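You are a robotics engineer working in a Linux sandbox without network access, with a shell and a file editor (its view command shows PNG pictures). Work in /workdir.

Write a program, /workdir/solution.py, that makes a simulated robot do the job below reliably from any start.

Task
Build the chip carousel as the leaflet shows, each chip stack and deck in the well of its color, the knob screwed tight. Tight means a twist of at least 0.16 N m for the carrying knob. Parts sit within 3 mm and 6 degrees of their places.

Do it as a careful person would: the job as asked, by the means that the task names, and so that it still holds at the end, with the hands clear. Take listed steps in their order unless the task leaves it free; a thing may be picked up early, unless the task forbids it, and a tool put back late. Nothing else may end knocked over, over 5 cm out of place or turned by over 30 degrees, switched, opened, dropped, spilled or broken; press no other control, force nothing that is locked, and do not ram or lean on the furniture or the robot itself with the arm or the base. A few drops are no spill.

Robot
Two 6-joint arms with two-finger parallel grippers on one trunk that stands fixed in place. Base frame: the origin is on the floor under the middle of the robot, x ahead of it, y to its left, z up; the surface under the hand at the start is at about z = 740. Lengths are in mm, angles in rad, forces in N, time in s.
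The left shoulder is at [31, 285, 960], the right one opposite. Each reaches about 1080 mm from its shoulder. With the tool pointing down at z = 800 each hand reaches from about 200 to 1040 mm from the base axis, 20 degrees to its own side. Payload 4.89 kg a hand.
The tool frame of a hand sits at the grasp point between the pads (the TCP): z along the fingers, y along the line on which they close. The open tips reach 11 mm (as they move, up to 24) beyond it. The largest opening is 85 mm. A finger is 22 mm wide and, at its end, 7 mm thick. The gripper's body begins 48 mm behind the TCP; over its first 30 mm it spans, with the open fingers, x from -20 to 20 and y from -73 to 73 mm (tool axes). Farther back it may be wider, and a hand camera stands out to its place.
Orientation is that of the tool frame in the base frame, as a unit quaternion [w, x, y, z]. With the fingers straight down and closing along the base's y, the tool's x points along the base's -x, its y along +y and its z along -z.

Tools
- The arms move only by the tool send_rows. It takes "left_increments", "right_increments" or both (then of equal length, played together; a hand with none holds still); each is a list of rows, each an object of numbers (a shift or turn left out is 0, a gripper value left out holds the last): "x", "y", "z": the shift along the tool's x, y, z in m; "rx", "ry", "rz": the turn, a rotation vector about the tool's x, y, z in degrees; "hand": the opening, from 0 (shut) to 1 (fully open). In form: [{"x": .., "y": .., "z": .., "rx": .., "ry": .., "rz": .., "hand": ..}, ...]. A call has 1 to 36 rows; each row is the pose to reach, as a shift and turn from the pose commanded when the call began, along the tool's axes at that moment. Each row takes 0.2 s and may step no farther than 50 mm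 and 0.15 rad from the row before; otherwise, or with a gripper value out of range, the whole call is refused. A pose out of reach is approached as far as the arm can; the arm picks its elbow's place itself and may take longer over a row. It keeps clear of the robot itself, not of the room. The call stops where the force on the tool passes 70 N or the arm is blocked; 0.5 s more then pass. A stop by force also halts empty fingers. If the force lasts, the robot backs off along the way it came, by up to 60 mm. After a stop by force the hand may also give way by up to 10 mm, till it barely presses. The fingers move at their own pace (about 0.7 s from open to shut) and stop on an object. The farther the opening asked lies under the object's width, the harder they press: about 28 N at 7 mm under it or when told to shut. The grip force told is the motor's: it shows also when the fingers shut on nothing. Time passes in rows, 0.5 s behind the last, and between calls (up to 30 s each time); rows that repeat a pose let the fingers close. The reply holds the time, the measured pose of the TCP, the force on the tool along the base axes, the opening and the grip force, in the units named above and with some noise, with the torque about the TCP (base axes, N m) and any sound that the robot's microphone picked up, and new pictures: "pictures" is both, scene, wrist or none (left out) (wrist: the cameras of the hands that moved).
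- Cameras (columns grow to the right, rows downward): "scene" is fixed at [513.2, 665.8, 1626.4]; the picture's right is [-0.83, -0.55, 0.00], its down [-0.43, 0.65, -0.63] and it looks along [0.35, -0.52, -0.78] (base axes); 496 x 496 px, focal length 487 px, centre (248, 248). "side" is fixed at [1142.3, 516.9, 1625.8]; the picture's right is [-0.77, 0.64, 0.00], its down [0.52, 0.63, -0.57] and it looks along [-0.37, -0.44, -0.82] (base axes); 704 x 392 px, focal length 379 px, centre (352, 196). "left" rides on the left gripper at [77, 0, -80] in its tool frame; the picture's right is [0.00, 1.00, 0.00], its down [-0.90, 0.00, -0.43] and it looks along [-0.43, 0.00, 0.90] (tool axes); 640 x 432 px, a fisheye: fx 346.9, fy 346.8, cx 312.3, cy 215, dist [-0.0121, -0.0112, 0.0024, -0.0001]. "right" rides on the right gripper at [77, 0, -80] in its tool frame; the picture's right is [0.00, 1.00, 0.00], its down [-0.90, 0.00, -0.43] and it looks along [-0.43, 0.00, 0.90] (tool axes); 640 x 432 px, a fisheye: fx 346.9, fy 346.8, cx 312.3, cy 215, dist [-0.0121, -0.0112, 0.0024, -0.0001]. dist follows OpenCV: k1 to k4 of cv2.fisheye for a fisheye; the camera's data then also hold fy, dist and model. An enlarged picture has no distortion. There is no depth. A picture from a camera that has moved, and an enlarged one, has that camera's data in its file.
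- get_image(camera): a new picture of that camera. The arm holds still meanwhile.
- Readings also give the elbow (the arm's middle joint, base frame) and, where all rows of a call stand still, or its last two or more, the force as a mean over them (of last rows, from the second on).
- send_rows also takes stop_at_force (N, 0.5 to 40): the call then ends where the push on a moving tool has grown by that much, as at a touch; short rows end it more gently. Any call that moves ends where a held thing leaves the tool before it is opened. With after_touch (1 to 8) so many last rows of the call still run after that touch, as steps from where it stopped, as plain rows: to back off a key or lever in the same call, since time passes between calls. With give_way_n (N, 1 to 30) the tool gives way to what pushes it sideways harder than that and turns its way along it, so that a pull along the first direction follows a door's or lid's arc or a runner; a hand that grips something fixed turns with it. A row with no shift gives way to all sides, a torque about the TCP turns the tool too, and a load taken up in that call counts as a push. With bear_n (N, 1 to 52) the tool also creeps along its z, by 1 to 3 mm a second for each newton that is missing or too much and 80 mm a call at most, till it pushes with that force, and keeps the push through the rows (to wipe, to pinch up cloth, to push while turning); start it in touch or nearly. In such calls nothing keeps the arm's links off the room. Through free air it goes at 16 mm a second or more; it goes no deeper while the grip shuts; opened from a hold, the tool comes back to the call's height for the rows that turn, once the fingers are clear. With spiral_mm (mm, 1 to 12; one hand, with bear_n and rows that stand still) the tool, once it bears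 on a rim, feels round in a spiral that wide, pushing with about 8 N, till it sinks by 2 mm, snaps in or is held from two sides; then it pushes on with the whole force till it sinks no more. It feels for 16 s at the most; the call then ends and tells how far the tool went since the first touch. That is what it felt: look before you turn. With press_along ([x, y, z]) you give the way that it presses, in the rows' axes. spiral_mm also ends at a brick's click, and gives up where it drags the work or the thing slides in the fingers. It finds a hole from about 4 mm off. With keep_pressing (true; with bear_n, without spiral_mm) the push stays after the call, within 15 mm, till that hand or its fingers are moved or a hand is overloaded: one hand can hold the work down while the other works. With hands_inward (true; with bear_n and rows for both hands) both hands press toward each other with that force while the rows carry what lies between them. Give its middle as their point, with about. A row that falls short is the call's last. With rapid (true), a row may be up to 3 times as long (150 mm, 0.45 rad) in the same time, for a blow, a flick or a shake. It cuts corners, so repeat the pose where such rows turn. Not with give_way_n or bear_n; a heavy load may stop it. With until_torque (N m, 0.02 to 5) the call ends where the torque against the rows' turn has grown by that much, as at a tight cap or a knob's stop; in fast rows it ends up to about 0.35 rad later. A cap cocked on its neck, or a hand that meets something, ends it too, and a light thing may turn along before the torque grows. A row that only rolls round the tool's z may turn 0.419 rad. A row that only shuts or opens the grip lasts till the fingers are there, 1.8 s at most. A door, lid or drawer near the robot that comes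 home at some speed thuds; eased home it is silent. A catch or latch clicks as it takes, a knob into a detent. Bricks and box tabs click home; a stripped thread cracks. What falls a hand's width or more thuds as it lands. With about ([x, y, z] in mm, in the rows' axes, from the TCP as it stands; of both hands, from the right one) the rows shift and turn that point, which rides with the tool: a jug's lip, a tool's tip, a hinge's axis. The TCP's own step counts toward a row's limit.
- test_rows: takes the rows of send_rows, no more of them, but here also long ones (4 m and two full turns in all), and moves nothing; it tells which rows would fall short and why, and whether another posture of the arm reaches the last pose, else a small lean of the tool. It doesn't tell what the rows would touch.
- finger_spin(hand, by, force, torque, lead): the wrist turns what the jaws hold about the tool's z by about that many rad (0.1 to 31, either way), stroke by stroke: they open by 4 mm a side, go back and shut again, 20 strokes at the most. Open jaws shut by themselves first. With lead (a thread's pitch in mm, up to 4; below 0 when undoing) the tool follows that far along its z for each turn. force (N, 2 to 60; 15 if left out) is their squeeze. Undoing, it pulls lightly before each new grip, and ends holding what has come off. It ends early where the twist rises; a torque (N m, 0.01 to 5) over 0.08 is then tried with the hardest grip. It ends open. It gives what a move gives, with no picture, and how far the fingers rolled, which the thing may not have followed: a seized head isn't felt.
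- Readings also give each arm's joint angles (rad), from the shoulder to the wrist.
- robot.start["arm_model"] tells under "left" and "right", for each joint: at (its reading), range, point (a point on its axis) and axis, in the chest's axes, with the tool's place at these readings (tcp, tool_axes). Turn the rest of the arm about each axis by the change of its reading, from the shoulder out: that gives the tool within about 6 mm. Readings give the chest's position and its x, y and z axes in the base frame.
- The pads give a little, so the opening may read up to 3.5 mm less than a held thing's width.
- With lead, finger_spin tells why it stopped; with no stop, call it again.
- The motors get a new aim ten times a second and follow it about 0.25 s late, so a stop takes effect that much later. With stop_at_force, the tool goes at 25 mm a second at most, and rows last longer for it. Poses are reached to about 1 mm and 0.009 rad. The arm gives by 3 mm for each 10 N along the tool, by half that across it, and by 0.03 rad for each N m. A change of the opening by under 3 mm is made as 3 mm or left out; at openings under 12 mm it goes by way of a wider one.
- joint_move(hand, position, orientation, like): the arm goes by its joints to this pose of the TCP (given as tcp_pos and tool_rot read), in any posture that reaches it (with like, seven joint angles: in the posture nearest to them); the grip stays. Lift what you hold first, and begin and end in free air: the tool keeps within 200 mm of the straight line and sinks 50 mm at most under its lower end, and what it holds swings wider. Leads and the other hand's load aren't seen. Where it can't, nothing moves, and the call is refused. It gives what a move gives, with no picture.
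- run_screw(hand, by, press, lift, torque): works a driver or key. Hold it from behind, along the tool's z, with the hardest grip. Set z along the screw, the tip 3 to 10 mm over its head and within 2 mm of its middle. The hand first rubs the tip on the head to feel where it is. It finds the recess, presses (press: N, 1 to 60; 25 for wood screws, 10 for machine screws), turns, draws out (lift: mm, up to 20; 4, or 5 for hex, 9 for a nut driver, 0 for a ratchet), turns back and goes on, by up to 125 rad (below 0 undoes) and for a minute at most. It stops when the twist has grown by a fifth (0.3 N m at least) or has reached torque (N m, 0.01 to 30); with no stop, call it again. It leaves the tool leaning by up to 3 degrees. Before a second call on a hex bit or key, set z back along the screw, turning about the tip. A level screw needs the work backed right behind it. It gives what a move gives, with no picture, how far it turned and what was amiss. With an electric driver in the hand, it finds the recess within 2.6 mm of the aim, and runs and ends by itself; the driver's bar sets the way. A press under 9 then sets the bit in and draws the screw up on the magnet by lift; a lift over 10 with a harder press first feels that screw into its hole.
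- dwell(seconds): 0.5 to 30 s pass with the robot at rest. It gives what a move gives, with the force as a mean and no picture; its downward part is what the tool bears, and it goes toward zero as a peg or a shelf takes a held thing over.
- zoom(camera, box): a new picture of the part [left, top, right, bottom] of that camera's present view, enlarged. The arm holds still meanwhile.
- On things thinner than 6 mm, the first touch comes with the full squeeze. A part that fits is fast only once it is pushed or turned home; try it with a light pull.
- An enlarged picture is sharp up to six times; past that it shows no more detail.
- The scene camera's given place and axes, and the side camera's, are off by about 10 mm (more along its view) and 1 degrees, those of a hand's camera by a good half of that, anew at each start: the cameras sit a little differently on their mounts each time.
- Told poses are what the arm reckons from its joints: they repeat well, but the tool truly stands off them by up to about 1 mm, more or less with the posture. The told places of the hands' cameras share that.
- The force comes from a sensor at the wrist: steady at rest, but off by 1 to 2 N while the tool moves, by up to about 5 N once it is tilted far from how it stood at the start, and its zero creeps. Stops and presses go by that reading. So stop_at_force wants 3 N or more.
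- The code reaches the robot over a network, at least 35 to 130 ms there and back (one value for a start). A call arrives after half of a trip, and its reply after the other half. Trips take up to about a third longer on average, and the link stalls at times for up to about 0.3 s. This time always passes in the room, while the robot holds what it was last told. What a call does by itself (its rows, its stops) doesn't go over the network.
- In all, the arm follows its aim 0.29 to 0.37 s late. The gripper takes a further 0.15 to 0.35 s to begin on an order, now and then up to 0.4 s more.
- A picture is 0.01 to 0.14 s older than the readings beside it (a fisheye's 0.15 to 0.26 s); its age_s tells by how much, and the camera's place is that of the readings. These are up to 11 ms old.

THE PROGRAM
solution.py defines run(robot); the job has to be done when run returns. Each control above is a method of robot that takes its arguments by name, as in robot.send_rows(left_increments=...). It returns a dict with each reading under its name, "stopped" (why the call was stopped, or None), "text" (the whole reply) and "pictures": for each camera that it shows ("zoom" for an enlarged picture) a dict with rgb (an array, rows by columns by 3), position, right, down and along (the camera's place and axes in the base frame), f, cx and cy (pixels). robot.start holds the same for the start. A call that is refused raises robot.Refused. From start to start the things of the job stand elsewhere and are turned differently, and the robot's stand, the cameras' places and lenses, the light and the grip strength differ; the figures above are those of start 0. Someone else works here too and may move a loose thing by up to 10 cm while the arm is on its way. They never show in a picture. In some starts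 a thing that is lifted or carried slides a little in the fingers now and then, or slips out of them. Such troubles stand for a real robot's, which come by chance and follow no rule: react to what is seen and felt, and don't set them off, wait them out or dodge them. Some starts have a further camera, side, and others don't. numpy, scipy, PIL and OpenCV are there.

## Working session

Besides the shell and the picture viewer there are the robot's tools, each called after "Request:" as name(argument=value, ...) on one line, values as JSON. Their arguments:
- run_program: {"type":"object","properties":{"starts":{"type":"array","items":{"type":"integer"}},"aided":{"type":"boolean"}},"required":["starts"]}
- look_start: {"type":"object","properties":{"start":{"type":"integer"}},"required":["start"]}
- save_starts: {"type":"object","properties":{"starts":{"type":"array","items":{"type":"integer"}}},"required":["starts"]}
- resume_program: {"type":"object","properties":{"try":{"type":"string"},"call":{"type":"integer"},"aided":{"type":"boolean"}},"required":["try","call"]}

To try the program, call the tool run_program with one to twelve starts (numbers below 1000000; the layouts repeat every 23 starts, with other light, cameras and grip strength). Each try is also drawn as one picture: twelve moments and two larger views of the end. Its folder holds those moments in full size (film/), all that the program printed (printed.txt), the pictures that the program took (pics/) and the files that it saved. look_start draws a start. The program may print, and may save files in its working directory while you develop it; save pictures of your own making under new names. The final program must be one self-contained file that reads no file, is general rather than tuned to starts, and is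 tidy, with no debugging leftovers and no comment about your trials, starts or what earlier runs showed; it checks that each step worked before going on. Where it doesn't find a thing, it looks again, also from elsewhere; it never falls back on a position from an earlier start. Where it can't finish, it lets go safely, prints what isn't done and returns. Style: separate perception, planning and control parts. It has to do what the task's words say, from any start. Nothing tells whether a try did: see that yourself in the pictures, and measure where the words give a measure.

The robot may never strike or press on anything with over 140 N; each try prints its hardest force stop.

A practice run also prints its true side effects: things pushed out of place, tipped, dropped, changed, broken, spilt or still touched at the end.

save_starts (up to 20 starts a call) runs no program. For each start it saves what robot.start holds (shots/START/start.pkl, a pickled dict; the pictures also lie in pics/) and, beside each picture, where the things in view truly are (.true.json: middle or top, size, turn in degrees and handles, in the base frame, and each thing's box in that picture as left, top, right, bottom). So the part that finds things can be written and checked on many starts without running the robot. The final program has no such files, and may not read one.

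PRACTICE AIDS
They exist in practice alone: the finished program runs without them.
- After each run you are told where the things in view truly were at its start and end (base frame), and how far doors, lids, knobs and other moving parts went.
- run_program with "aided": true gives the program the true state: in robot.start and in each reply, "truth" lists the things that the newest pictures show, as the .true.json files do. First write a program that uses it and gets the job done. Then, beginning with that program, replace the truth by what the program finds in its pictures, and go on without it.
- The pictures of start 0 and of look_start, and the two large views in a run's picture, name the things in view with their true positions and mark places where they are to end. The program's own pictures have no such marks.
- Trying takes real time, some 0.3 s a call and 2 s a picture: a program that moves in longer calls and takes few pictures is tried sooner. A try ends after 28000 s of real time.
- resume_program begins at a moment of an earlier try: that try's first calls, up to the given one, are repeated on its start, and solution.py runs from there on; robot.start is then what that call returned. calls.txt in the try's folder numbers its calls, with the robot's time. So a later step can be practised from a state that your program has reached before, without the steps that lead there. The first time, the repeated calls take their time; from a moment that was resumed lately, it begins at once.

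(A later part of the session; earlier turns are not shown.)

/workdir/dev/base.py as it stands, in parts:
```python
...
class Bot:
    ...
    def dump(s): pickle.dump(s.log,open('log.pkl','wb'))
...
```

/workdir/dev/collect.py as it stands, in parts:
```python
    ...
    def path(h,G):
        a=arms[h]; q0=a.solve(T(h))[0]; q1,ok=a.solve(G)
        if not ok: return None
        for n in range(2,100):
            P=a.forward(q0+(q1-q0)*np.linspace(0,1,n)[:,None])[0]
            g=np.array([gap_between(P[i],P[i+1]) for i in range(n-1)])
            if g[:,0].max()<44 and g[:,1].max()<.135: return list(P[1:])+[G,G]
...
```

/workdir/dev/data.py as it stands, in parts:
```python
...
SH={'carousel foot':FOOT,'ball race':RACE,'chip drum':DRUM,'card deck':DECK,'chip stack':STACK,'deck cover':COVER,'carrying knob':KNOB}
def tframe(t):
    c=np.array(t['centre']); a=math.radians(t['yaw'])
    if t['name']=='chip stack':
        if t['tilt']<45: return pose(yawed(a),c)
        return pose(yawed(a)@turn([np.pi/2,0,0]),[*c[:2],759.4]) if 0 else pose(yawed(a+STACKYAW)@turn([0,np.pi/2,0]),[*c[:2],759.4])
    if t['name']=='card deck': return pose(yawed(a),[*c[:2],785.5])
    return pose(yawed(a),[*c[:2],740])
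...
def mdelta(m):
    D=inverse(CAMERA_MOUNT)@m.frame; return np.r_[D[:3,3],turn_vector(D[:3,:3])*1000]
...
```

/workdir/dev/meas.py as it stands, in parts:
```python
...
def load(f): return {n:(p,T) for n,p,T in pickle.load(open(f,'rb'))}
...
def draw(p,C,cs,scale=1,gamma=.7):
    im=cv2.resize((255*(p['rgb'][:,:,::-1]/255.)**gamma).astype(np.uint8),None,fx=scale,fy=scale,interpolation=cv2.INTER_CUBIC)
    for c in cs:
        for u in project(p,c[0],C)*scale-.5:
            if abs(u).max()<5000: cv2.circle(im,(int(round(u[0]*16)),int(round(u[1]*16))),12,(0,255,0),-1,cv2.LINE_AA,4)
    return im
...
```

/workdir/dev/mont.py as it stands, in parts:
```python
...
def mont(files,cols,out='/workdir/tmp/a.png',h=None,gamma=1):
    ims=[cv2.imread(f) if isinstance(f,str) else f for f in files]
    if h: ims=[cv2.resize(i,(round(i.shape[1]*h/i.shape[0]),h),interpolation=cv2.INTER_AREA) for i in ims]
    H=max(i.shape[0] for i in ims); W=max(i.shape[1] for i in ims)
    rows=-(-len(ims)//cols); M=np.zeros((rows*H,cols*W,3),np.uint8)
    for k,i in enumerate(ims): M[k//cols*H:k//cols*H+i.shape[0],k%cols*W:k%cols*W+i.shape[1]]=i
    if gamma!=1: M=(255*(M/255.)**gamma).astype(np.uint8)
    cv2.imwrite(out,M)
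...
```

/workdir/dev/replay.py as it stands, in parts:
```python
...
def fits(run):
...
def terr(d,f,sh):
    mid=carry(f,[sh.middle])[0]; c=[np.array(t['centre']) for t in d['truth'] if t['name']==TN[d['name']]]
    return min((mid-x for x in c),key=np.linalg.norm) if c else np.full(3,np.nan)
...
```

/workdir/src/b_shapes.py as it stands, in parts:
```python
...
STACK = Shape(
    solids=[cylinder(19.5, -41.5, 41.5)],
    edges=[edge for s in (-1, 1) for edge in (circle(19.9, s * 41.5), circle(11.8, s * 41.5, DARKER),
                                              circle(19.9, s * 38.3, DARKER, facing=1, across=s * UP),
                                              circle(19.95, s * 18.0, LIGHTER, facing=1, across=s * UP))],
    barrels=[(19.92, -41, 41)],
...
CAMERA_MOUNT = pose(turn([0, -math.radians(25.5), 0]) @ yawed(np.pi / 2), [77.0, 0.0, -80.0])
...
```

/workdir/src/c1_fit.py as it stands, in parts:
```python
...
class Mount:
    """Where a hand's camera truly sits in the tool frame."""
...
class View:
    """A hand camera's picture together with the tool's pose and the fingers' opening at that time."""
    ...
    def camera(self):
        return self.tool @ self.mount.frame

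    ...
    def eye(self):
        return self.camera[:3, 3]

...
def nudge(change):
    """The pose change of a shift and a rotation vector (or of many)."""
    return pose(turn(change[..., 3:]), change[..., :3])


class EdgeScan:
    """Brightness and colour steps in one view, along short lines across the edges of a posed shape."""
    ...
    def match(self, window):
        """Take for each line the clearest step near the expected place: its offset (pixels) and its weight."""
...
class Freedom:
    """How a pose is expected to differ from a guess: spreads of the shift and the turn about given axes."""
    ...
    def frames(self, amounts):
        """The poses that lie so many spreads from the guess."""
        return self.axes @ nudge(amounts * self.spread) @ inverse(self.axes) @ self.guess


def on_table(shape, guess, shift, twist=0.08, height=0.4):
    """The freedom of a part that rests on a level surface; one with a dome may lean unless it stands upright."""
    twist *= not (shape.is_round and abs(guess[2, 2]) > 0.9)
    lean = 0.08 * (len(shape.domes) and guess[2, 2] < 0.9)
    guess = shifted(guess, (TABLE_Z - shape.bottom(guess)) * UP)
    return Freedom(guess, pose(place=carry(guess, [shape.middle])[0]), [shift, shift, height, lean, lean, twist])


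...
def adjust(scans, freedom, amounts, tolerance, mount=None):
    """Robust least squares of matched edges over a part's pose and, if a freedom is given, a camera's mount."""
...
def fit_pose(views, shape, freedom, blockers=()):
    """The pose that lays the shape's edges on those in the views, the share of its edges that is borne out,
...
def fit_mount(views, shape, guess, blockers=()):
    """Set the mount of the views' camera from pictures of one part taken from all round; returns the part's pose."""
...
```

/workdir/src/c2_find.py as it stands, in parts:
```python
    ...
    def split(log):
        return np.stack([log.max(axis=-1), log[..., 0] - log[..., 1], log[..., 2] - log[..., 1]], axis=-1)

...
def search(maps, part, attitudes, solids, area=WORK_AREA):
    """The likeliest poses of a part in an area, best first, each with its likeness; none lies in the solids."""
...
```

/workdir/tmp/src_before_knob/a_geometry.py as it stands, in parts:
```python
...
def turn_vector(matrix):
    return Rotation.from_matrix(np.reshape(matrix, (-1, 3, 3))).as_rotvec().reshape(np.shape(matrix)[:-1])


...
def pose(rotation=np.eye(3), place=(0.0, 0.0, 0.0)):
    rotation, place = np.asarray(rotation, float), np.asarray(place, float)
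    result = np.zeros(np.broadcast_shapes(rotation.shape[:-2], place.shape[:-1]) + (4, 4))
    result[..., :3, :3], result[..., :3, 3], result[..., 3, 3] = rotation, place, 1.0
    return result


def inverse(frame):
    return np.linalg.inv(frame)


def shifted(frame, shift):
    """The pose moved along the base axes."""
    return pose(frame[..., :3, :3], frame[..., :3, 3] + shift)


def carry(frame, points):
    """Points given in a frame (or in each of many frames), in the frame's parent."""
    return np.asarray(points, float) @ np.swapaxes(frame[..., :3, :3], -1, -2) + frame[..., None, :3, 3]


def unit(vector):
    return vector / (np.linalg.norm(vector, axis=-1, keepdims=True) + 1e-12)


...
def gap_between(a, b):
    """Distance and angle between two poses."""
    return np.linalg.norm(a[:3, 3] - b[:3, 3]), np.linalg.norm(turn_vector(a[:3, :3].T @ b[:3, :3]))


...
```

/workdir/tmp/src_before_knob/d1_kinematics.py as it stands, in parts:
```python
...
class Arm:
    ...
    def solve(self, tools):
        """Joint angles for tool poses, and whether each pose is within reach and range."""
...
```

View /workdir/tmp/a.png

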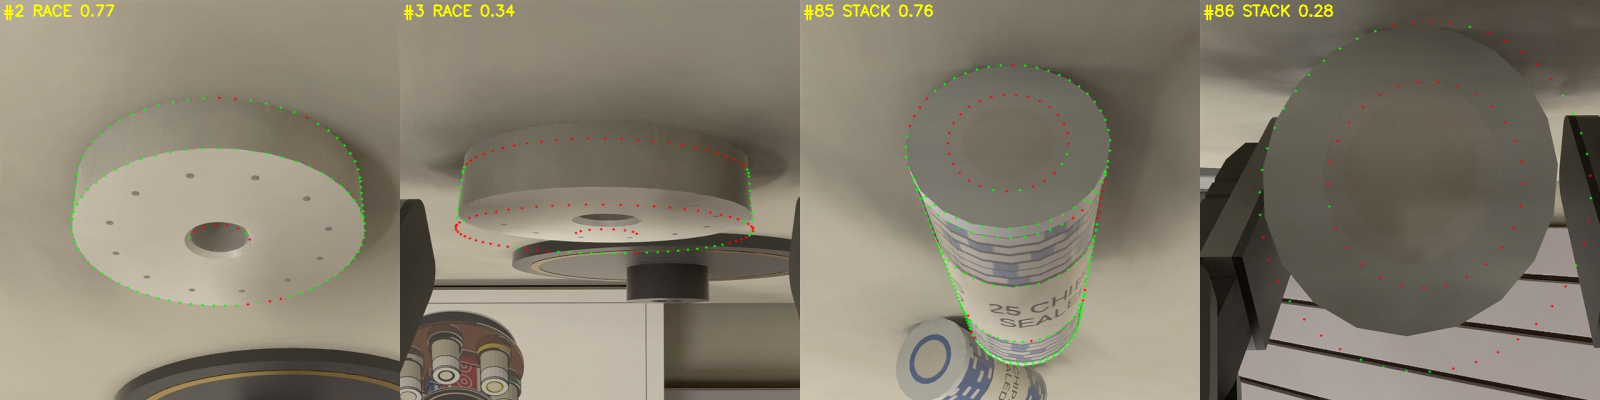

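```bash
cd /workdir; ls runs/020_start125 | grep -v fit; ls runs/020_start125/pics | head -20;  ls runs/020_start125/pics | wc -l; head -45 runs/020_start125/trace.txt | cut -c1-140; du -sh runs; df -h . | tail -1; cat dev/caltest.py
```

```text
calls.txt
film
film.png
pics
printed.txt
solution.py
trace.txt
000_left.json
000_left.png
000_right.json
000_right.png
000_scene.json
000_scene.png
000_side.json
000_side.png
003_right.json
003_right.png
006_right.json
006_right.png
008_right.json
008_right.png
011_right.json
011_right.png
014_zoom.json
014_zoom.png
016_zoom.json
016_zoom.png
402
TAKE_STOCK
  1 t2.1 l send_r n7  at[ 449.6  499.9 1079.5] w85.0 F[ 0.7  0.1 -0.4] T[-1.  9.  1.] 
  2 t4.5 r send_r n8  at[ 559.5   -0.1 1069.7] w85.0 F[ 0.6 -0.6 -0.3] T[9. 7. 2.] 
  4 t7.3 r send_r n10  at[ 790.5    0.3 1070. ] w85.0 F[-1.1  0.6 -1. ] T[ -9. -18.  -3.] 
  6 t10.2 r send_r n10  at[ 789.1 -250.6 1069.7] w85.0 F[-0.9  1.3 -0.6] T[-17. -17.  -2.] 
  8 t12.9 r send_r n9  at[ 560.1 -248.6 1069.9] w85.0 F[0.9 0.3 0. ] T[-3. 10.  0.] 
CALIBRATE right 
  10 t23.7 r send_r n26  at[ 640.7 -368.3 1061.4] w85.0 F[-0.7  0.  -0.6] T[ -1. -10.   1.] 
  12 t26.6 r send_r n10  at[ 764.  -134.4 1061.5] w85.0 F[ 0.  -0.3 -0.3] T[ 4. -3.  1.] 
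  14 t29.3 r send_r n9  at[ 811.9 -225.6  897.2] w85.0 F[ 3.5  1.  -0.8] T[-9. 45. 23.] 
  16 t32.9 r send_r n14  at[ 496.4 -253.5  898. ] w85.0 F[ 1.7  2.  -0.3] T[-23.  19.   5.] 
  18 t36.4 r send_r n13  at[ 740.2 -338.4 1061.6] w85.0 F[ 0.  -0.3 -0.4] T[3. 0. 0.] 
  20 t40.1 r send_r n14  at[ 535.7 -332.8  898.3] w85.0 F[-2.1  0.7  0.2] T[ -8. -28.   0.] 
  22 t43.5 r send_r n13  at[ 673.9  -84.4 1060.6] w85.0 F[ 0.8  0.1 -0.7] T[ 2. 11. -3.] 
  24 t46.2 r send_r n9  at[693.  -71.6 897.7] w85.0 F[-2.4  0.4  0.4] T[ -2. -32.   9.] 
  26 t49.7 r send_r n13  at[ 810.1 -207.   897.2] w85.0 F[-1.2 -1.   0. ] T[ 12. -16.   6.] 
  28 t52.5 r send_r n10  at[ 633.4  -43.9 1038.2] w85.0 F[ 0.1 -0.4  0. ] T[ 6. -2. -2.] 
   -> (True, [array([-0.,  0., -0.,  0.,  0., -0.]), array([-3.1, -0.7, -5.7, -1.6, -3.3, 10.6])]) 5.8s
  30 t58.3 r send_r n21  at[ 450.  -499.6 1081.7] w85.0 F[ 0.5  0.6 -0.1] T[-8.  6. -1.] 
  31 t62.1 l send_r n15  at[ 559.2  150.4 1070.8] w85.0 F[ 0.3  0.8 -0.2] T[-12.   4.   0.] 
  33 t64.7 l send_r n9  at[ 790.8  149.5 1070.4] w85.0 F[ 0.6  0.6 -0.2] T[-10.   6.  -3.] 
  35 t67.8 l send_r n11  at[ 791.1  449.7 1069.6] w85.0 F[ 0.7  0.3 -0.3] T[-5.  9. -3.] 
  37 t70.5 l send_r n9  at[ 559.5  450.6 1069.2] w85.0 F[ 1.2  0.4 -0.1] T[-4. 16.  1.] 
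CALIBRATE left 
  39 t81.4 l send_r n26  at[560.5 393.2 897.3] w85.0 F[-1.3  0.8 -0.7] T[ -8. -10.  13.] 
  41 t84.9 l send_r n13  at[ 626.9  116.8 1060.6] w85.0 F[ 0.4  0.8 -0.6] T[-12.   4.  -1.] 
  43 t88.3 l send_r n13  at[684.2 313.8 898.2] w85.0 F[-0.3  0.4 -1.7] T[-15.  -2.   2.] 
  45 t92.0 l send_r n14  at[ 365.8  210.6 1040. ] w85.0 F[ 0.6  0.3 -1.1] T[-7.  7. -3.] 
  47 t95.5 l send_r n13  at[ 379.5  309.8 1039.3] w85.0 F[0.9 0.  0.1] T[-1. 10. -1.] 
  49 t98.8 l send_r n12  at[ 633.3  122.2 1060.1] w85.0 F[-0.8  1.   0.1] T[-13. -11.   3.] 
  51 t101.2 l send_r n8  at[657.  122.2 897.8] w85.0 F[ 1.1 -0.5  1.4] T[-4. 12.  7.] 
  53 t104.7 l send_r n13  at[ 656.4  324.7 1062.5] w85.0 F[-0.1  0.  -0.2] T[ 1. -3. -1.] 
  55 t107.8 l send_r n11  at[ 435.7  144.6 1062.1] w85.0 F[ 0.2  0.7 -0.6] T[-10.   2.  -1.] 
  57 t110.4 l send_r n9  at[514.7  80.  897.5] w85.0 F[0.  0.5 1. ] T[-9. -8.  6.] 
   -> (True, [array([ 7.1, -7.8,  5. ,  3.9, -0.5,  6.8]), array([-3.1, -0.7, -5.7, -1.6, -3.3, 10.6])]) 5.9s
   -> leaflet[1109.7  166.3  873.4]1 carousel[736.2 213.5 817.9]1 ball race[790.3 360.6 744.5]1 drum[672.8 553.4 789.9]1 blue deck[620.5  65
INSTALL ball race
INSPECT ball race
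  59 t125.5 l send_r n19  at[802.2 350.1 900.8] w85.0 F[ 0.6  0.1 -0.2] T[-1.  8.  0.] 
  FIT#1 rest:inspect RACE s0.93 c118 at[791.5 359.  744.3] d[ 1.3 -1.7 -0.2] r[0. 0. 0.] ERR[-0.5 -1.  -0.7] tilt0/0.0
NEXT_TRANSFER ball race   
   -> left final=True cost1.0 w54 g(0, 0, 5) tilt40/40 to[736.2 213.5 757.9] 0.5s
PICK left ball race left
  61 t127.5 l send_r n1  at[802.1 350.  900.8] w69.3 F[0.4 0.5 0.2] T[-6.  5.  0.] 
  62 t133.1 l send_r n24  at[786.1 359.6 814.3] w69.3 F[ 2.7  1.  -0.1] T[-14.  28. -17.] 
3.2G	runs
/dev/vda        252G  4.8G   77G   6% /

def run(robot):
    import pickle
    np.set_printoptions(precision=1, suppress=True, linewidth=200)
    job = Job(robot); S = job.scene; saved = []
    for hand in (job.hands['right'], job.hands['left']):
        views = job.survey(hand, 0)
        identify_all(views, S)
        handy = hand.arm.base + [560, -150 * SIDES[hand.side], -200]
        targets = [p for p in S.loose if p.frame is not None and p.shape in (DRUM, STACK)]
        for part in sorted(targets, key=lambda p: np.linalg.norm(p.middle - handy) - 150 * (p.shape is DRUM))[:2]:
            hand.mount.frame = CAMERA_MOUNT
            bl, points = S.solids(part), part.middle + 1.25 * (part.outline - part.middle)
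            cu = [hand.close_up(points) for _ in job.tour(hand, orbit(job.reach(hand), part.middle))]
            if len(cu) < 5: print(hand.side, part.name, 'few', len(cu)); continue
            f = fit_mount(cu, part.shape, part.frame, bl)
            sup = [fit_pose([v], part.shape, on_table(part.shape, f, 0.3, 0.003, 0.2), bl)[1] for v in cu]
            D = inverse(CAMERA_MOUNT) @ hand.mount.frame
            print(hand.side[0], part.name[:6], len(cu), np.r_[D[:3, 3], 1000 * turn_vector(D[:3, :3])], 'tcp', (hand.mount.frame @ inverse(CAMERA_MOUNT))[:3, 3], (100 * np.sort(sup)[:4]).astype(int))
            saved.append(dict(side=hand.side, name=part.name, guess=part.frame, bl=[(b.frame, b.half, b.is_round) for b in bl],
                views=[dict(jpg=cv2.imencode('.jpg', v.rgb, [1, 96])[1], tool=v.tool, opening=v.opening, focus=v.focus, centre=v.centre) for v in cu]))
        hand.mount.frame = CAMERA_MOUNT
    pickle.dump(saved, open('cal.pkl', 'wb'))
```

```bash
cd /workdir; cat runs/020_start125/pics/014_zoom.json; echo; ls runs/020_start125/pics/*.png | head -32 | xargs -n1 basename | tr '\n' ' '; head -14 runs/020_start125/calls.txt | cut -c1-200
```

```text
{"position": [707.7, -388.3, 1147.4], "right": [-0.2761, -0.9611, 0.0032], "down": [-0.8953, 0.2584, 0.3629], "along": [-0.3497, 0.0974, -0.9318], "f": 1428.2, "cx": 870.2, "cy": 511.9, "age_s": 0.157}
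000_left.png 000_right.png 000_scene.png 000_side.png 003_right.png 006_right.png 008_right.png 011_right.png 014_zoom.png 016_zoom.png 019_zoom.png 021_zoom.png 024_zoom.png 026_zoom.png 029_zoom.png 031_zoom.png 034_zoom.png 036_zoom.png 040_left.png 043_left.png 045_left.png 048_left.png 051_zoom.png 053_zoom.png 056_zoom.png 058_zoom.png 061_zoom.png 063_zoom.png 066_zoom.png 068_zoom.png 071_zoom.png 073_zoom.png 1 2.1 s send_rows
2 4.5 s send_rows
3 4.6 s get_image
4 7.3 s send_rows
5 7.5 s get_image
6 10.2 s send_rows
7 10.3 s get_image
8 12.9 s send_rows
9 13.0 s get_image
10 23.7 s send_rows
11 23.9 s zoom
12 26.6 s send_rows
13 26.7 s zoom
14 29.3 s send_rows
```

```bash
cd /workdir; cat > dev/calreplay.py <<'EOF'
import sys,re,json; A=sys.argv[1:]; sys.argv=sys.argv[:1]
exec(open('/workdir/dev/replay.py').read())
def cal(run):
    """per hand: list of views (sharing a Mount), target shape, guess"""
    d=f'/workdir/runs/{run}'; L=open(d+'/trace.txt').read().split('\n')
    zs=sorted(glob.glob(d+'/pics/*_zoom.json'),key=lambda f:int(os.path.basename(f).split('_')[0])); k=0; out={}; cur=None
    for l in L:
        if l.startswith('CALIBRATE'): side=l.split()[1]; cur=[]; m=Mount()
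        elif l.startswith('   -> (') and cur is not None: out[side]=cur; cur=None
        elif cur is not None and 'send_r' in l:
            n=int(l.split()[0]); 
            if 'zoom' not in open(d+'/calls.txt').read().split('\n')[n]: continue
            tcp=np.array(re.search(r'at\[(.*?)\]',l)[1].split(),float); p=json.load(open(zs[k])); p['rgb']=cv2.imread(zs[k][:-4]+'png')[:,:,::-1].copy(); k+=1
            cur.append(View(p,tcp,85,m))
        if l.startswith('INSTALL'): break
    F=fits(run); T={}
    for f in list(F.values())[::-1]:
        for t in f['truth']:
            if t['centre'][2]<800 or t['name']=='carousel foot': T.setdefault((t['name'],tuple(t['centre'])),t)
    res={}
    for side,V in out.items():
        # the part at which the views look
        rays=[(v.eye,v.camera[:3,:3]@unit(np.r_[(v.size/2-v.centre)/v.focus,1])) for v in V]
        M=sum(np.eye(3)-np.outer(r,r) for e,r in rays); P=np.linalg.solve(M,sum((np.eye(3)-np.outer(r,r))@e for e,r in rays))
        t=min((t for t in T.values() if t['name'] in('chip drum','chip stack')),key=lambda t:np.linalg.norm(t['centre']-P))
        early=[x for f in list(F.values())[:1] for x in f['bl']]
        bl=[s for s in early if np.linalg.norm((s.frame[:3,3]-t['centre'])[:2])>(105 if t['name']=='chip drum' else 20)]
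        res[side]=dict(views=V,shape=SH[t['name']],guess=tframe(t),bl=bl,t=t)
    return res,F
EOF
cat > tmp/t37.py <<'EOF'
exec(open('/workdir/dev/calreplay.py').read())
C,F=cal(A[0]); c=C[A[1]]; V=c['views']
f=fit_mount(V,c['shape'],c['guess'],c['bl']); print(c['t'],mdelta(V[0].mount),f[:3,3])
for v in V:
    g,s,n=fit_pose([v],c['shape'],Freedom(f,pose(place=f[:3,3]),[2,2,2,.01,.01,.01]),c['bl']); d=(g-f)[:3,3]@v.camera[:3,:3]
    print(f'{s:.2f}',n,d, (turn_vector(g[:3,:3]@f[:3,:3].T)*1000).round(0))
mont([draw(v,[(c['shape'],f)],bl=c['bl']) for v in V],5,h=380)
EOF
python3 tmp/t37.py 020_start125 left
```

```text
{'name': 'chip stack', 'centre': [542.0, 243.0, 760.0], 'size': [39.0, 39.0, 83.0], 'yaw': 36.0, 'tilt': 90, 'foot_top_z': [740.0, 779.0]} [ 6.11 -9.36  6.43  2.11  1.16  6.57] [540.48 242.56 756.71]
0.90 263 [-0.4   0.09 -1.2 ] [3. 2. 1.]
0.93 263 [-0.16  0.52 -2.41] [5. 3. 1.]
0.88 263 [ 1.09  0.18 -1.19] [-5. -3. -1.]
0.89 263 [-1.1  -0.2  -1.01] [-5. -4.  0.]
0.90 267 [ 0.64 -0.09 -1.76] [-0. -0. -0.]
0.94 267 [-0.7   0.06 -2.46] [2. 2. 1.]
0.92 262 [-0.83  0.56 -0.88] [6. 5. 1.]
0.92 267 [-0.57  0.55 -2.45] [7. 6. 2.]
0.92 267 [ 0.89  0.38 -1.94] [ 8.  6. -0.]
0.92 262 [ 0.36 -0.09 -1.  ] [9. 7. 1.]
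```

View /workdir/tmp/a.png

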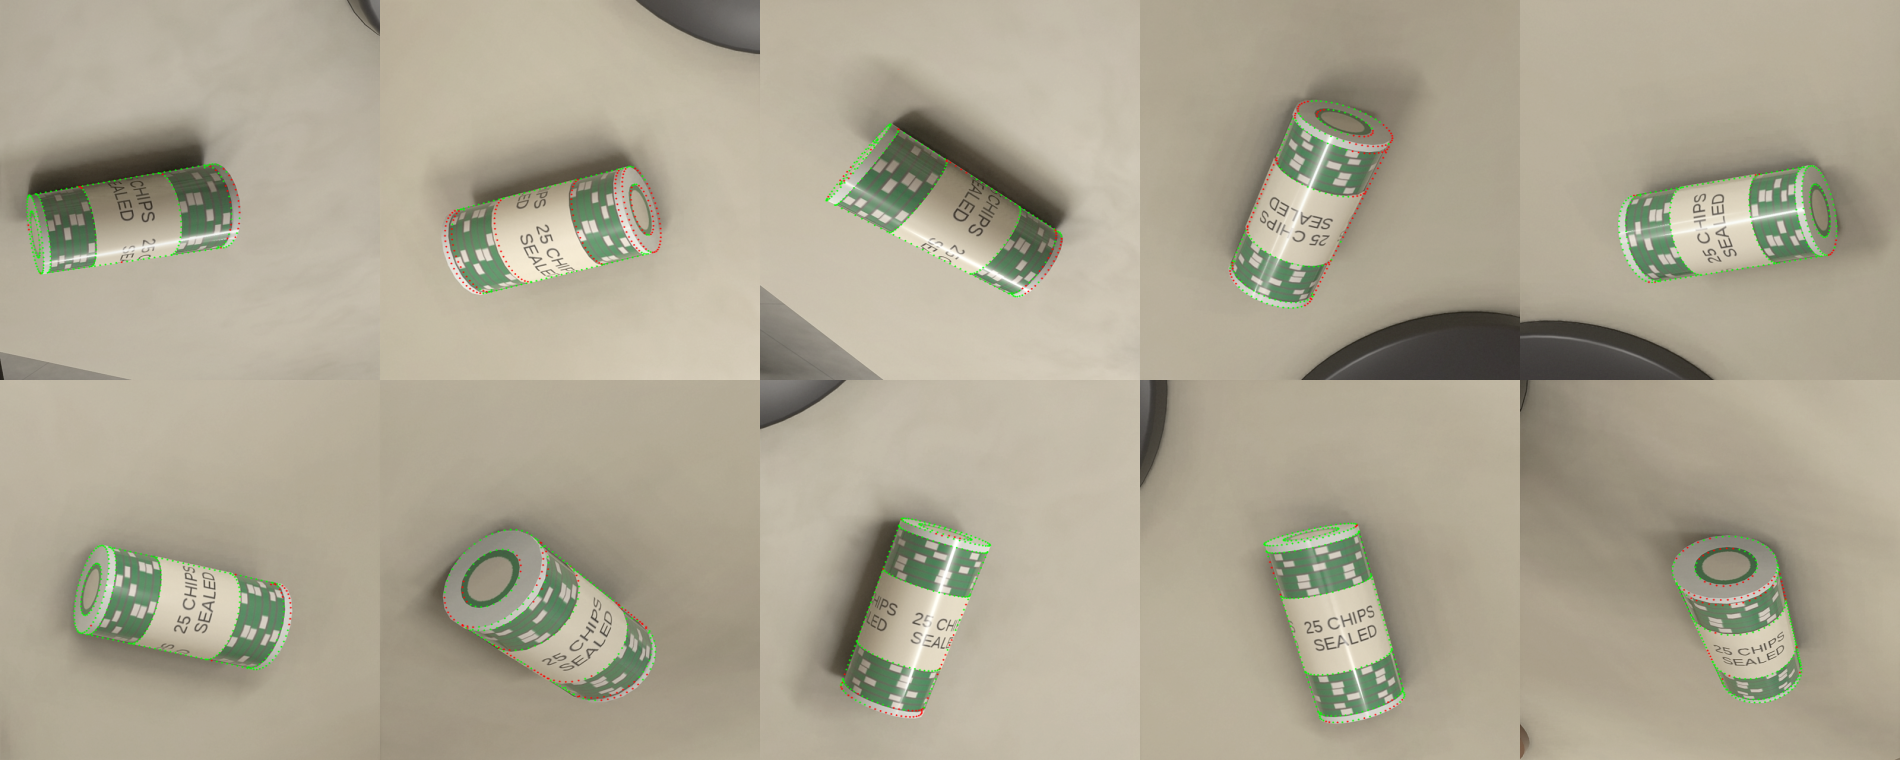

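```bash
cd /workdir; cat > tmp/t38.py <<'EOF'
exec(open('/workdir/dev/calreplay.py').read())
# cache: per (run, side) the scans of the per-view fits and later rays
DATA=[]
for run in sorted(map(os.path.basename,glob.glob('/workdir/runs/020_*'))):
    C,F=cal(run)
    for side,c in C.items():
        V=c['views']; fr=[fit_pose([v],c['shape'],on_table(c['shape'],c['guess'],6,height=4),c['bl']) for v in V]
        sc=[EdgeScan(v,c['shape'],f[0],2,c['bl']).match(.6) for v,f in zip(V,fr)]
        for v in V: v.rgb=v.tone=None
        DATA.append(dict(run=run,side=side,scans=sc,guess=c['guess'],name=c['t']['name'],t=c['t'],frames=[f[0] for f in fr],sup=[f[1] for f in fr]))
    mounts=[]
    for d in F.values():
        if not any(np.allclose(d['mount'],m) for m in mounts): mounts.append(d['mount'])
    # which hand: from the trace
    side=None; S={}
    for l in open(f'/workdir/runs/{run}/trace.txt'):
        m=re.match(r'  \d+ t[\d.]+ ([lr]) ',l)
        if m: side=m[1]
        m=re.search(r'FIT#(\d+)',l)
        if m: S[int(m[1])]=side
    for D in DATA[-2:]:
        D['rays']=[]
        for n,d in F.items():
            if S[n]!=D['side'][0] or d['support']<.6 or d['name']=='ASM': continue
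            sh=d['shape'](); mid=carry(d['frame'],[sh.middle])[0]; e=terr(d,d['frame'],sh)
            if not np.linalg.norm(e)<6: continue
            D['rays'].append((d['tool'],carry(inverse(d['tool']@d['mount']),[mid])[0],mid-e-[0,0,.5*(d['name']=='STACK' and abs(mid[2]-759)<4)],d['who'])); D['used']=d['mount']
pickle.dump(DATA,open('/workdir/tmp/caldata.pkl','wb'))
EOF
time python3 tmp/t38.py; cat > tmp/t39.py <<'EOF'
exec(open('/workdir/dev/calreplay.py').read())
DATA=pickle.load(open('/workdir/tmp/caldata.pkl','rb'))
def miss(D,m):
    out=[]
    for tool,p,t,who in D['rays']:
        q=carry(inverse(tool@m),[t])[0]; u=unit(p); out.append(q-u*(q@u))
    return np.array(out)
def rms(D,m): return np.sqrt((miss(D,m)**2).sum(1).mean())
def best(D):
    from scipy.optimize import least_squares
    r=least_squares(lambda x: np.r_[miss(D,CAMERA_MOUNT@nudge(x)).ravel()/.5,x/[6,6,6,.012,.012,.012]],np.zeros(6),x_scale=[1,1,1,.005,.005,.005]); return CAMERA_MOUNT@nudge(r.x)
def md(m): D=inverse(CAMERA_MOUNT)@m; return np.r_[D[:3,3],1000*turn_vector(D[:3,:3])].round(1)
def joint(D,windows,height=1.0):
    shape=SH[D['name']]; seat=Freedom(CAMERA_MOUNT,CAMERA_MOUNT,[6,6,6,.012,.012,.012]); fr=on_table(shape,D['guess'],10,height=height); a=np.zeros(12)
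    for w in windows: a=adjust(D['scans'],fr,a,w,seat)
    return seat.frames(a[6:]),fr.frames(a[:6])
if __name__=='__main__':
  R=[]
  for D in DATA:
    if len(D['rays'])<4: continue
    ms=[D['used'],best(D),joint(D,[30])[0],joint(D,[30,3])[0],joint(D,[30],.3)[0],joint(D,[30],.05)[0]]
    R.append([rms(D,m) for m in ms]); print(D['run'][-3:],D['side'][0],D['name'][5:],len(D['scans']),len(D['rays']),np.round(R[-1],1),md(ms[1]),md(ms[2]),(joint(D,[30])[1][:3,3]-D['guess'][:3,3]).round(1))
  print(np.mean(R,0),np.max(R,0))
EOF
python3 tmp/t39.py
```

```text
120 r stack 10 8 [1.1 0.6 1.  1.  1.  1. ] [ 4.3 -3.5 -6.8 -6.9 -1.  -9.4] [ 5.1 -2.9 -4.2 -5.1 -2.3  2. ] [-0.3  0.6  0.2]
120 l stack 10 98 [0.6 0.6 8.8 3.3 7.6 5.7] [-0.3  2.   6.5  7.1  0.6 10.2] [-12.2  -3.1 -12.3 -40.1  26.6   9.7] [ -1.7 -10.4  19.4]
121 r stack 10 5 [0.7 0.2 0.7 0.7 0.7 0.6] [ 2.9 -5.3 -6.5 -1.   0.4  0. ] [ 1.8 -6.  -6.2 -3.   3.3 -1.9] [ 0.1  0.  -0.1]
121 l drum 10 99 [0.6 0.5 0.6 0.6 0.6 0.5] [-6.3 -3.3  5.2  3.4  7.8  3.6] [-6.2 -3.8  5.3  2.8  6.5  3.9] [-0.  -0.4 -0.3]
122 r stack 10 34 [0.9 0.5 0.9 0.9 0.9 0.9] [-2.5  0.2  0.4 -1.6  0.2 -9. ] [-3.1 -0.4 -0.2 -2.4  0.1 -0.3] [ 0.3 -0.1 -0.3]
122 l drum 10 77 [0.6 0.6 0.6 0.6 0.6 0.6] [ 2.9 -0.8  7.4  4.5 -1.4 -2.1] [ 3.  -0.6  8.2  5.6 -1.5 -1.9] [ 0.   0.4 -0.2]
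123 r stack 10 18 [0.5 0.4 0.5 0.5 0.5 0.5] [-2.8 -1.4  6.8  7.4  1.3  5.7] [-3.4 -2.1  6.2  5.1  4.5  1.8] [-0.1 -0.1 -0.1]
123 l drum 10 83 [0.6 0.5 0.6 0.6 0.6 0.6] [ 1.9  5.7 -4.8 -6.4  4.5  8.9] [ 2.3  6.1 -4.3 -4.   3.8  9.1] [ 0.1 -0.2  0.2]
124 r stack 10 21 [0.8 0.6 0.7 0.7 0.7 0.8] [  2.1  -2.6   4.8 -11.4  -1.6  -8.2] [ 3.  -1.7  6.3 -8.1 -6.6 -3.8] [-0.1 -0.3  1. ]
124 l drum 10 77 [0.9 0.5 1.  1.  0.9 0.7] [-2.9  3.2 -0.7 -0.2 -2.4  6.1] [-3.3  4.2 -0.2  0.9 -1.9  4.4] [ 0.6 -0.5  0.6]
125 r stack 10 8 [1.8 0.5 1.4 1.5 1.3 1.1] [-2.2 -2.5 -6.5 -2.9 -1.9 14.3] [-2.7 -1.3 -5.6 -2.9 -4.3 10. ] [-0.6 -0.7  1.4]
125 l stack 10 98 [2.9 0.7 4.3 4.  4.  1.9] [ 5.7 -4.8  4.8  5.7  3.   6.4] [ 6.1 -9.9  6.6  0.6  1.5  6.3] [-1.5 -0.4 -2.9]
126 r stack 10 8 [1.3 0.8 1.3 1.3 1.3 1.1] [ 0.8 -2.8 -5.1 18.8 -3.5 -6. ] [ 0.4 -6.8 -8.7  5.  -2.5 -1.1] [-0.8  0.6 -0.9]
126 l stack 10 96 [1.5 1.  1.6 1.6 1.6 1.6] [  3.5   4.1   0.5   3.5   3.6 -15. ] [ 5.5  5.   1.1  6.3 -0.5  0.3] [ 0.2  1.2 -0. ]
127 r stack 10 4 [0.5 0.2 1.2 0.7 1.2 1.3] [ -1.6   2.5   1.5  -3.5 -11.8   0.8] [ -0.4   2.4  -2.5  -8.2 -17.2   6.7] [ 0.1 -0.4 -0.4]
127 l stack 10 95 [0.8 0.5 0.8 0.8 0.7 0.8] [  3.   -1.1 -11.7   0.4  -1.2  10.4] [  3.5  -0.7 -12.1   1.6  -1.2   8.4] [0.  0.5 0.6]
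128 r stack 10 23 [0.6 0.5 0.6 0.6 0.6 0.6] [-8.2  0.8 -5.7  6.   2.8 -5.2] [-8.3 -0.  -6.1  1.9  2.6 -4.4] [0.1 0.3 0.1]
128 l drum 10 78 [0.6 0.5 0.6 0.5 0.6 0.6] [ 3.8 -3.4 -9.7  7.1 -9.7 -5.4] [ 3.2 -3.1 -9.1  7.3 -8.  -6.3] [ 0.6  0.5 -0.2]
129 r stack 10 16 [0.6 0.4 0.6 0.6 0.6 0.5] [  4.    7.2  -8.9  -0.9  -7.3 -10.3] [ 3.9  6.7 -9.1 -4.5 -7.4 -3.3] [-0.3 -0.1  0.4]
129 l drum 10 102 [1.2 0.7 1.  1.1 1.  1. ] [  0.   -0.4   9.9  14.8 -17.   -9.3] [ -0.2  -0.8  10.2  12.3 -12.7  -9.2] [-1.6 -5.2 -0.6]
130 r stack 10 25 [0.6 0.5 0.7 0.7 0.7 0.7] [ -3.8   7.6  -8.1   0.8  -3.2 -13.2] [-4.6  7.  -8.7 -1.4 -0.7 -9.8] [-0.8 -0.  -0. ]
130 l stack 10 94 [0.5 0.5 9.2 2.  9.3 9.7] [ 1.4 -1.1 -1.7 -2.5 -5.4  3.6] [ 16.3   6.8   4.3  19.6 -45.4  -9.4] [-7.7 -1.3 -1.9]
131 r stack 10 4 [1.2 0.2 1.  1.  1.  1. ] [-0.3  2.8 -2.8 -3.5  5.9  8.1] [-1.5  3.4 -1.5 -2.9  7.6 11.8] [-0.6 -0.5  0.3]
131 l drum 10 96 [1.1 0.5 1.2 1.1 1.1 0.7] [-4.7  2.3  0.4 -6.8  8.3  0.1] [-4.4  4.1 -0.6 -2.3  7.2  3.1] [-1.   0.5  1.1]
[0.93 0.52 1.7  1.14 1.63 1.44] [2.89 0.95 9.23 4.01 9.32 9.71]
real	0m21.775s
user	0m37.202s
sys	0m0.535s
```

```bash
cd /workdir; cat > tmp/t40.py <<'EOF'
__name__='x'; exec(open('/workdir/tmp/t39.py').read())
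for D in DATA:
    if (D['run'][-3:],D['side'][0]) not in (('125','l'),('126','l'),('125','r'),('123','l'),('127','l')): continue
    m=best(D); sh=SH[D['name']]; print(D['run'],D['side'],D['t'])
    for s,f,sup in zip(D['scans'],D['frames'],D['sup']):
        mid=carry(f,[sh.middle])[0]; p=carry(inverse(s.view.tool@CAMERA_MOUNT),[mid])[0]; cam=s.view.tool@m
        u=cam[:3,:3]@unit(p); z=D['t']['centre'][2]-.5*(sh is STACK); hit=cam[:3,3]+u*(z-cam[2,3])/u[2]
        print('  ',round(sup,2),(hit-D['t']['centre'])[:2].round(1),'depth',round(np.linalg.norm(p)-np.linalg.norm(hit-cam[:3,3]),1),'dist',round(np.linalg.norm(p)),'px',np.degrees(np.arctan2(p[:2],p[2])).round(0),'yaw',round(np.degrees(math.atan2(s.view.tool[1,0],s.view.tool[0,0]))),'lean',round(np.degrees(np.arccos(-u[2]))))
EOF
python3 tmp/t40.py; cat runs/020_start125/pics/000_left.json
```

```text
020_start123 left {'name': 'chip drum', 'centre': [726.0, 499.0, 790.0], 'size': [195.0, 194.0, 100.0], 'yaw': 146.0, 'tilt': 0, 'foot_top_z': [740.0, 840.0]}
   0.78 [-0.4  0.3] depth -1.4 dist 286 px [-30. -10.] yaw 23 lean 40
   0.73 [ 0.1 -0.5] depth -1.0 dist 292 px [ 31. -10.] yaw 91 lean 41
   0.9 [-0.1 -0.9] depth -1.6 dist 425 px [-19.  -8.] yaw 115 lean 22
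   0.8 [ 0.4 -0.7] depth -1.9 dist 294 px [-29.  -6.] yaw -154 lean 33
   0.71 [0.5 0.3] depth -1.3 dist 435 px [18. -7.] yaw -154 lean 49
   0.73 [1.2 0.3] depth -2.5 dist 436 px [-20.  -7.] yaw -131 lean 49
   0.77 [ 0.2 -0. ] depth -0.5 dist 288 px [27. -6.] yaw -131 lean 31
   0.8 [0.1 0. ] depth -1.0 dist 283 px [ 27. -10.] yaw -40 lean 39
   0.71 [0.  0.9] depth -2.2 dist 432 px [-21.  -7.] yaw -62 lean 49
   0.9 [-0.3 -0.1] depth -0.3 dist 427 px [ 19. -10.] yaw 23 lean 22
020_start125 right {'name': 'chip stack', 'centre': [651.0, -231.0, 760.0], 'size': [39.0, 39.0, 83.0], 'yaw': -98.0, 'tilt': 90, 'foot_top_z': [740.0, 779.0]}
   0.93 [ 0.4 -2.5] depth -2.7 dist 423 px [-18.  -7.] yaw -16 lean 23
   0.93 [-1.8 -2.7] depth -4.7 dist 428 px [21. -7.] yaw -39 lean 25
   0.93 [-3.2 -1.5] depth -4.3 dist 290 px [31. -7.] yaw -62 lean 53
   0.91 [-2.6 -2.1] depth -0.4 dist 284 px [-29.  -7.] yaw -108 lean 52
   0.92 [-2.7  0.5] depth -4.8 dist 424 px [20. -8.] yaw -131 lean 24
   0.9 [-0.2  1.1] depth -2.9 dist 288 px [28. -7.] yaw 161 lean 53
   0.93 [-1.7  1. ] depth -3.5 dist 426 px [-19.  -6.] yaw 160 lean 24
   0.9 [-0.7  1.1] depth -1.3 dist 293 px [-29.  -6.] yaw 138 lean 53
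   0.95 [1.1 0.2] depth -2.5 dist 291 px [-28.  -5.] yaw 69 lean 53
   0.9 [ 1.2 -2.3] depth -4.3 dist 430 px [20. -6.] yaw 46 lean 38
020_start125 left {'name': 'chip stack', 'centre': [542.0, 243.0, 760.0], 'size': [39.0, 39.0, 83.0], 'yaw': 36.0, 'tilt': 90, 'foot_top_z': [740.0, 779.0]}
   0.9 [-2.7 -2.1] depth -2.3 dist 276 px [27. -5.] yaw 23 lean 53
   0.63 [-3.9 -1.8] depth 5.4 dist 430 px [-22.  -5.] yaw 23 lean 26
   0.88 [-1.8 -2.4] depth -2.8 dist 282 px [-33.  -6.] yaw 92 lean 54
   0.64 [-1.2 -0.7] depth 4.5 dist 418 px [19. -7.] yaw 137 lean 36
   0.88 [-0.6  0.5] depth -2.3 dist 415 px [-19.  -6.] yaw -153 lean 37
   0.94 [-0.5  1.3] depth -2.5 dist 418 px [20. -5.] yaw -131 lean 25
   0.92 [-1.6  2.1] depth -3.9 dist 284 px [30. -4.] yaw -108 lean 54
   0.92 [-3.7  0.6] depth -3.0 dist 417 px [18. -5.] yaw -39 lean 25
   0.69 [-1.9  0.7] depth 13.5 dist 437 px [-20.  -4.] yaw -62 lean 26
   0.74 [-1.6  0.5] depth 0.7 dist 292 px [-31.  -4.] yaw -39 lean 55
020_start126 left {'name': 'chip stack', 'centre': [598.0, 74.0, 760.0], 'size': [39.0, 39.0, 83.0], 'yaw': 172.0, 'tilt': 90, 'foot_top_z': [740.0, 779.0]}
   0.88 [2.4 2.4] depth -2.0 dist 416 px [18. -8.] yaw 0 lean 22
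   0.85 [-2.6  1.3] depth -3.4 dist 422 px [-21.  -8.] yaw 23 lean 24
   0.81 [-3.1  1.1] depth -3.4 dist 285 px [-31.  -8.] yaw 46 lean 52
   0.88 [-2.9  4.7] depth 1.0 dist 281 px [29. -8.] yaw 92 lean 51
   0.89 [ 0.1 -1.3] depth -3.0 dist 420 px [-20.  -8.] yaw 114 lean 23
   0.86 [ 2.8 -0.9] depth -3.5 dist 288 px [-30.  -7.] yaw -176 lean 52
   0.89 [-1.9 -0.2] depth -1.7 dist 421 px [19. -7.] yaw -177 lean 24
   0.87 [2.5 1.5] depth -2.2 dist 424 px [-20.  -6.] yaw -153 lean 24
   0.82 [ 2.9 -2.6] depth -1.0 dist 282 px [28. -7.] yaw -85 lean 51
   0.86 [0.6 4.3] depth -5.2 dist 424 px [-21.  -7.] yaw -62 lean 37
020_start127 left {'name': 'chip stack', 'centre': [521.0, 141.0, 760.0], 'size': [39.0, 39.0, 83.0], 'yaw': 77.0, 'tilt': 90, 'foot_top_z': [740.0, 779.0]}
   0.95 [0.1 0.4] depth -1.3 dist 298 px [-28.  -5.] yaw -16 lean 53
   0.91 [-0.5  0.1] depth -1.0 dist 297 px [27. -5.] yaw 46 lean 53
   0.96 [0.1 0.6] depth -2.0 dist 437 px [-20.  -5.] yaw 46 lean 25
   0.94 [-0.4  0.3] depth -1.7 dist 431 px [18. -6.] yaw 69 lean 23
   0.92 [-0.3  0.7] depth -1.2 dist 299 px [-30.  -6.] yaw 115 lean 53
   0.94 [ 0.3 -0.3] depth -1.2 dist 428 px [18. -7.] yaw 160 lean 35
   0.94 [0.2 0.5] depth -2.5 dist 428 px [-19.  -7.] yaw -131 lean 36
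   0.96 [0.7 0.9] depth -1.5 dist 433 px [19. -7.] yaw -108 lean 24
   0.96 [0.4 1.2] depth -0.4 dist 297 px [29. -7.] yaw -85 lean 53
   0.96 [-0.3  1.2] depth -1.8 dist 435 px [19. -6.] yaw -16 lean 24
{"position": [475.3, 407.8, 1115.6], "right": [-0.0019, 1.0, -0.0012], "down": [0.9042, 0.0022, 0.427], "along": [0.427, -0.0003, -0.9042], "f": 346.9, "cx": 312.3, "cy": 215.0, "fy": 346.8, "dist": [-0.0121, -0.0112, 0.0024, -0.0001], "model": "fisheye", "age_s": 0.201}
```

```bash
cd /workdir; sed -i "s/if t\['name'\] in('chip drum','chip stack'))/if t['name']=='chip drum' or t['name']=='chip stack' and t['tilt']>80)/" dev/calreplay.py; python3 tmp/t38.py; cat > tmp/t41.py <<'EOF'
__name__='x'; exec(open('/workdir/tmp/t39.py').read())
def fm(views,shape,guess,bl,shifts,windows,height):
    mount=views[0].mount; mount.frame=CAMERA_MOUNT
    seat=Freedom(CAMERA_MOUNT,CAMERA_MOUNT,[6,6,6,.012,.012,.012]); fr=on_table(shape,guess,10,height=height); a=np.zeros(12); out=[]
    for shift in shifts:
        fits=[fit_pose([v],shape,on_table(shape,fr.frames(a[:6]),shift,height=shift/2),bl) for v in views]
        scans=[EdgeScan(v,shape,f[0],2,bl).match(.6) for v,f in zip(views,fits)]
        for w in windows: a=adjust(scans,fr,a,w,seat)
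        mount.frame=seat.frames(a[6:]); out.append(mount.frame)
    f=fr.frames(a[:6]); return out,f,fits
R=[]; rng=np.random.default_rng(int(A[1]) if len(A)>1 else 0)
for run in sorted({D['run'] for D in DATA})[int(A[0])::2]:
    C,F=cal(run)
    for D in DATA:
        if D['run']!=run: continue
        c=C[D['side']]; g=shifted(c['guess'],[*rng.normal(size=2)*5,0]); t0=time.time()
        ms,f,fits=fm(c['views'],c['shape'],g,c['bl'],(9,4,2),(30,3,1.2),.5)
        sup=np.sort([fit_pose([v],c['shape'],on_table(c['shape'],f,.3,.003,.2),c['bl'])[1] for v in c['views']])
        off=np.sort([gap_between(x[0],f)[0] for x in fits])
        R.append([rms(D,m) for m in [D['used'],best(D),*ms]]); print(run[-3:],D['side'][0],D['name'][5:],len(D['rays']),np.round(R[-1],1),md(ms[-1]),'sup',sup[:2].round(2),'free',np.sort([x[1] for x in fits])[:2].round(2),'off',off[-2:].round(1),round(time.time()-t0))
print(np.mean(R,0),np.max(R,0))
EOF
python3 tmp/t41.py 0 > tmp/o1 & python3 tmp/t41.py 1 > tmp/o2; wait; cat tmp/o1 tmp/o2
```

```text
120 r stack 8 [1.1 0.6 1.  1.  1. ] [ 5.2 -2.9 -4.1 -5.3 -2.4  2. ] sup [0.87 0.88] free [0.87 0.88] off [1.9 2.3] 3
120 l stack 98 [ 0.6  0.6 18.8  4.4  6.9] [-10.4  11.1  10.   57.3  23.4 -11.9] sup [0.14 0.14] free [0.12 0.15] off [4.3 4.6] 3
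121 r stack 5 [0.7 0.2 0.6 0.7 0.7] [ 1.8 -6.  -6.2 -3.   3.4 -1.9] sup [0.89 0.89] free [0.89 0.89] off [2.1 2.1] 3
121 l drum 99 [0.6 0.5 0.6 0.6 0.6] [-6.3 -3.7  5.2  3.   7.   4.1] sup [0.74 0.76] free [0.74 0.77] off [0.4 0.6] 6Traceback (most recent call last):
  File "/workdir/tmp/t41.py", line 13, in <module>
    C,F=cal(run)
        ~~~^^^^^
  File "<string>", line 16, in cal
TypeError: 'list' object is not callable
Traceback (most recent call last):
  File "/workdir/tmp/t41.py", line 13, in <module>
    C,F=cal(run)
        ~~~^^^^^
  File "<string>", line 16, in cal
TypeError: 'list' object is not callable
```

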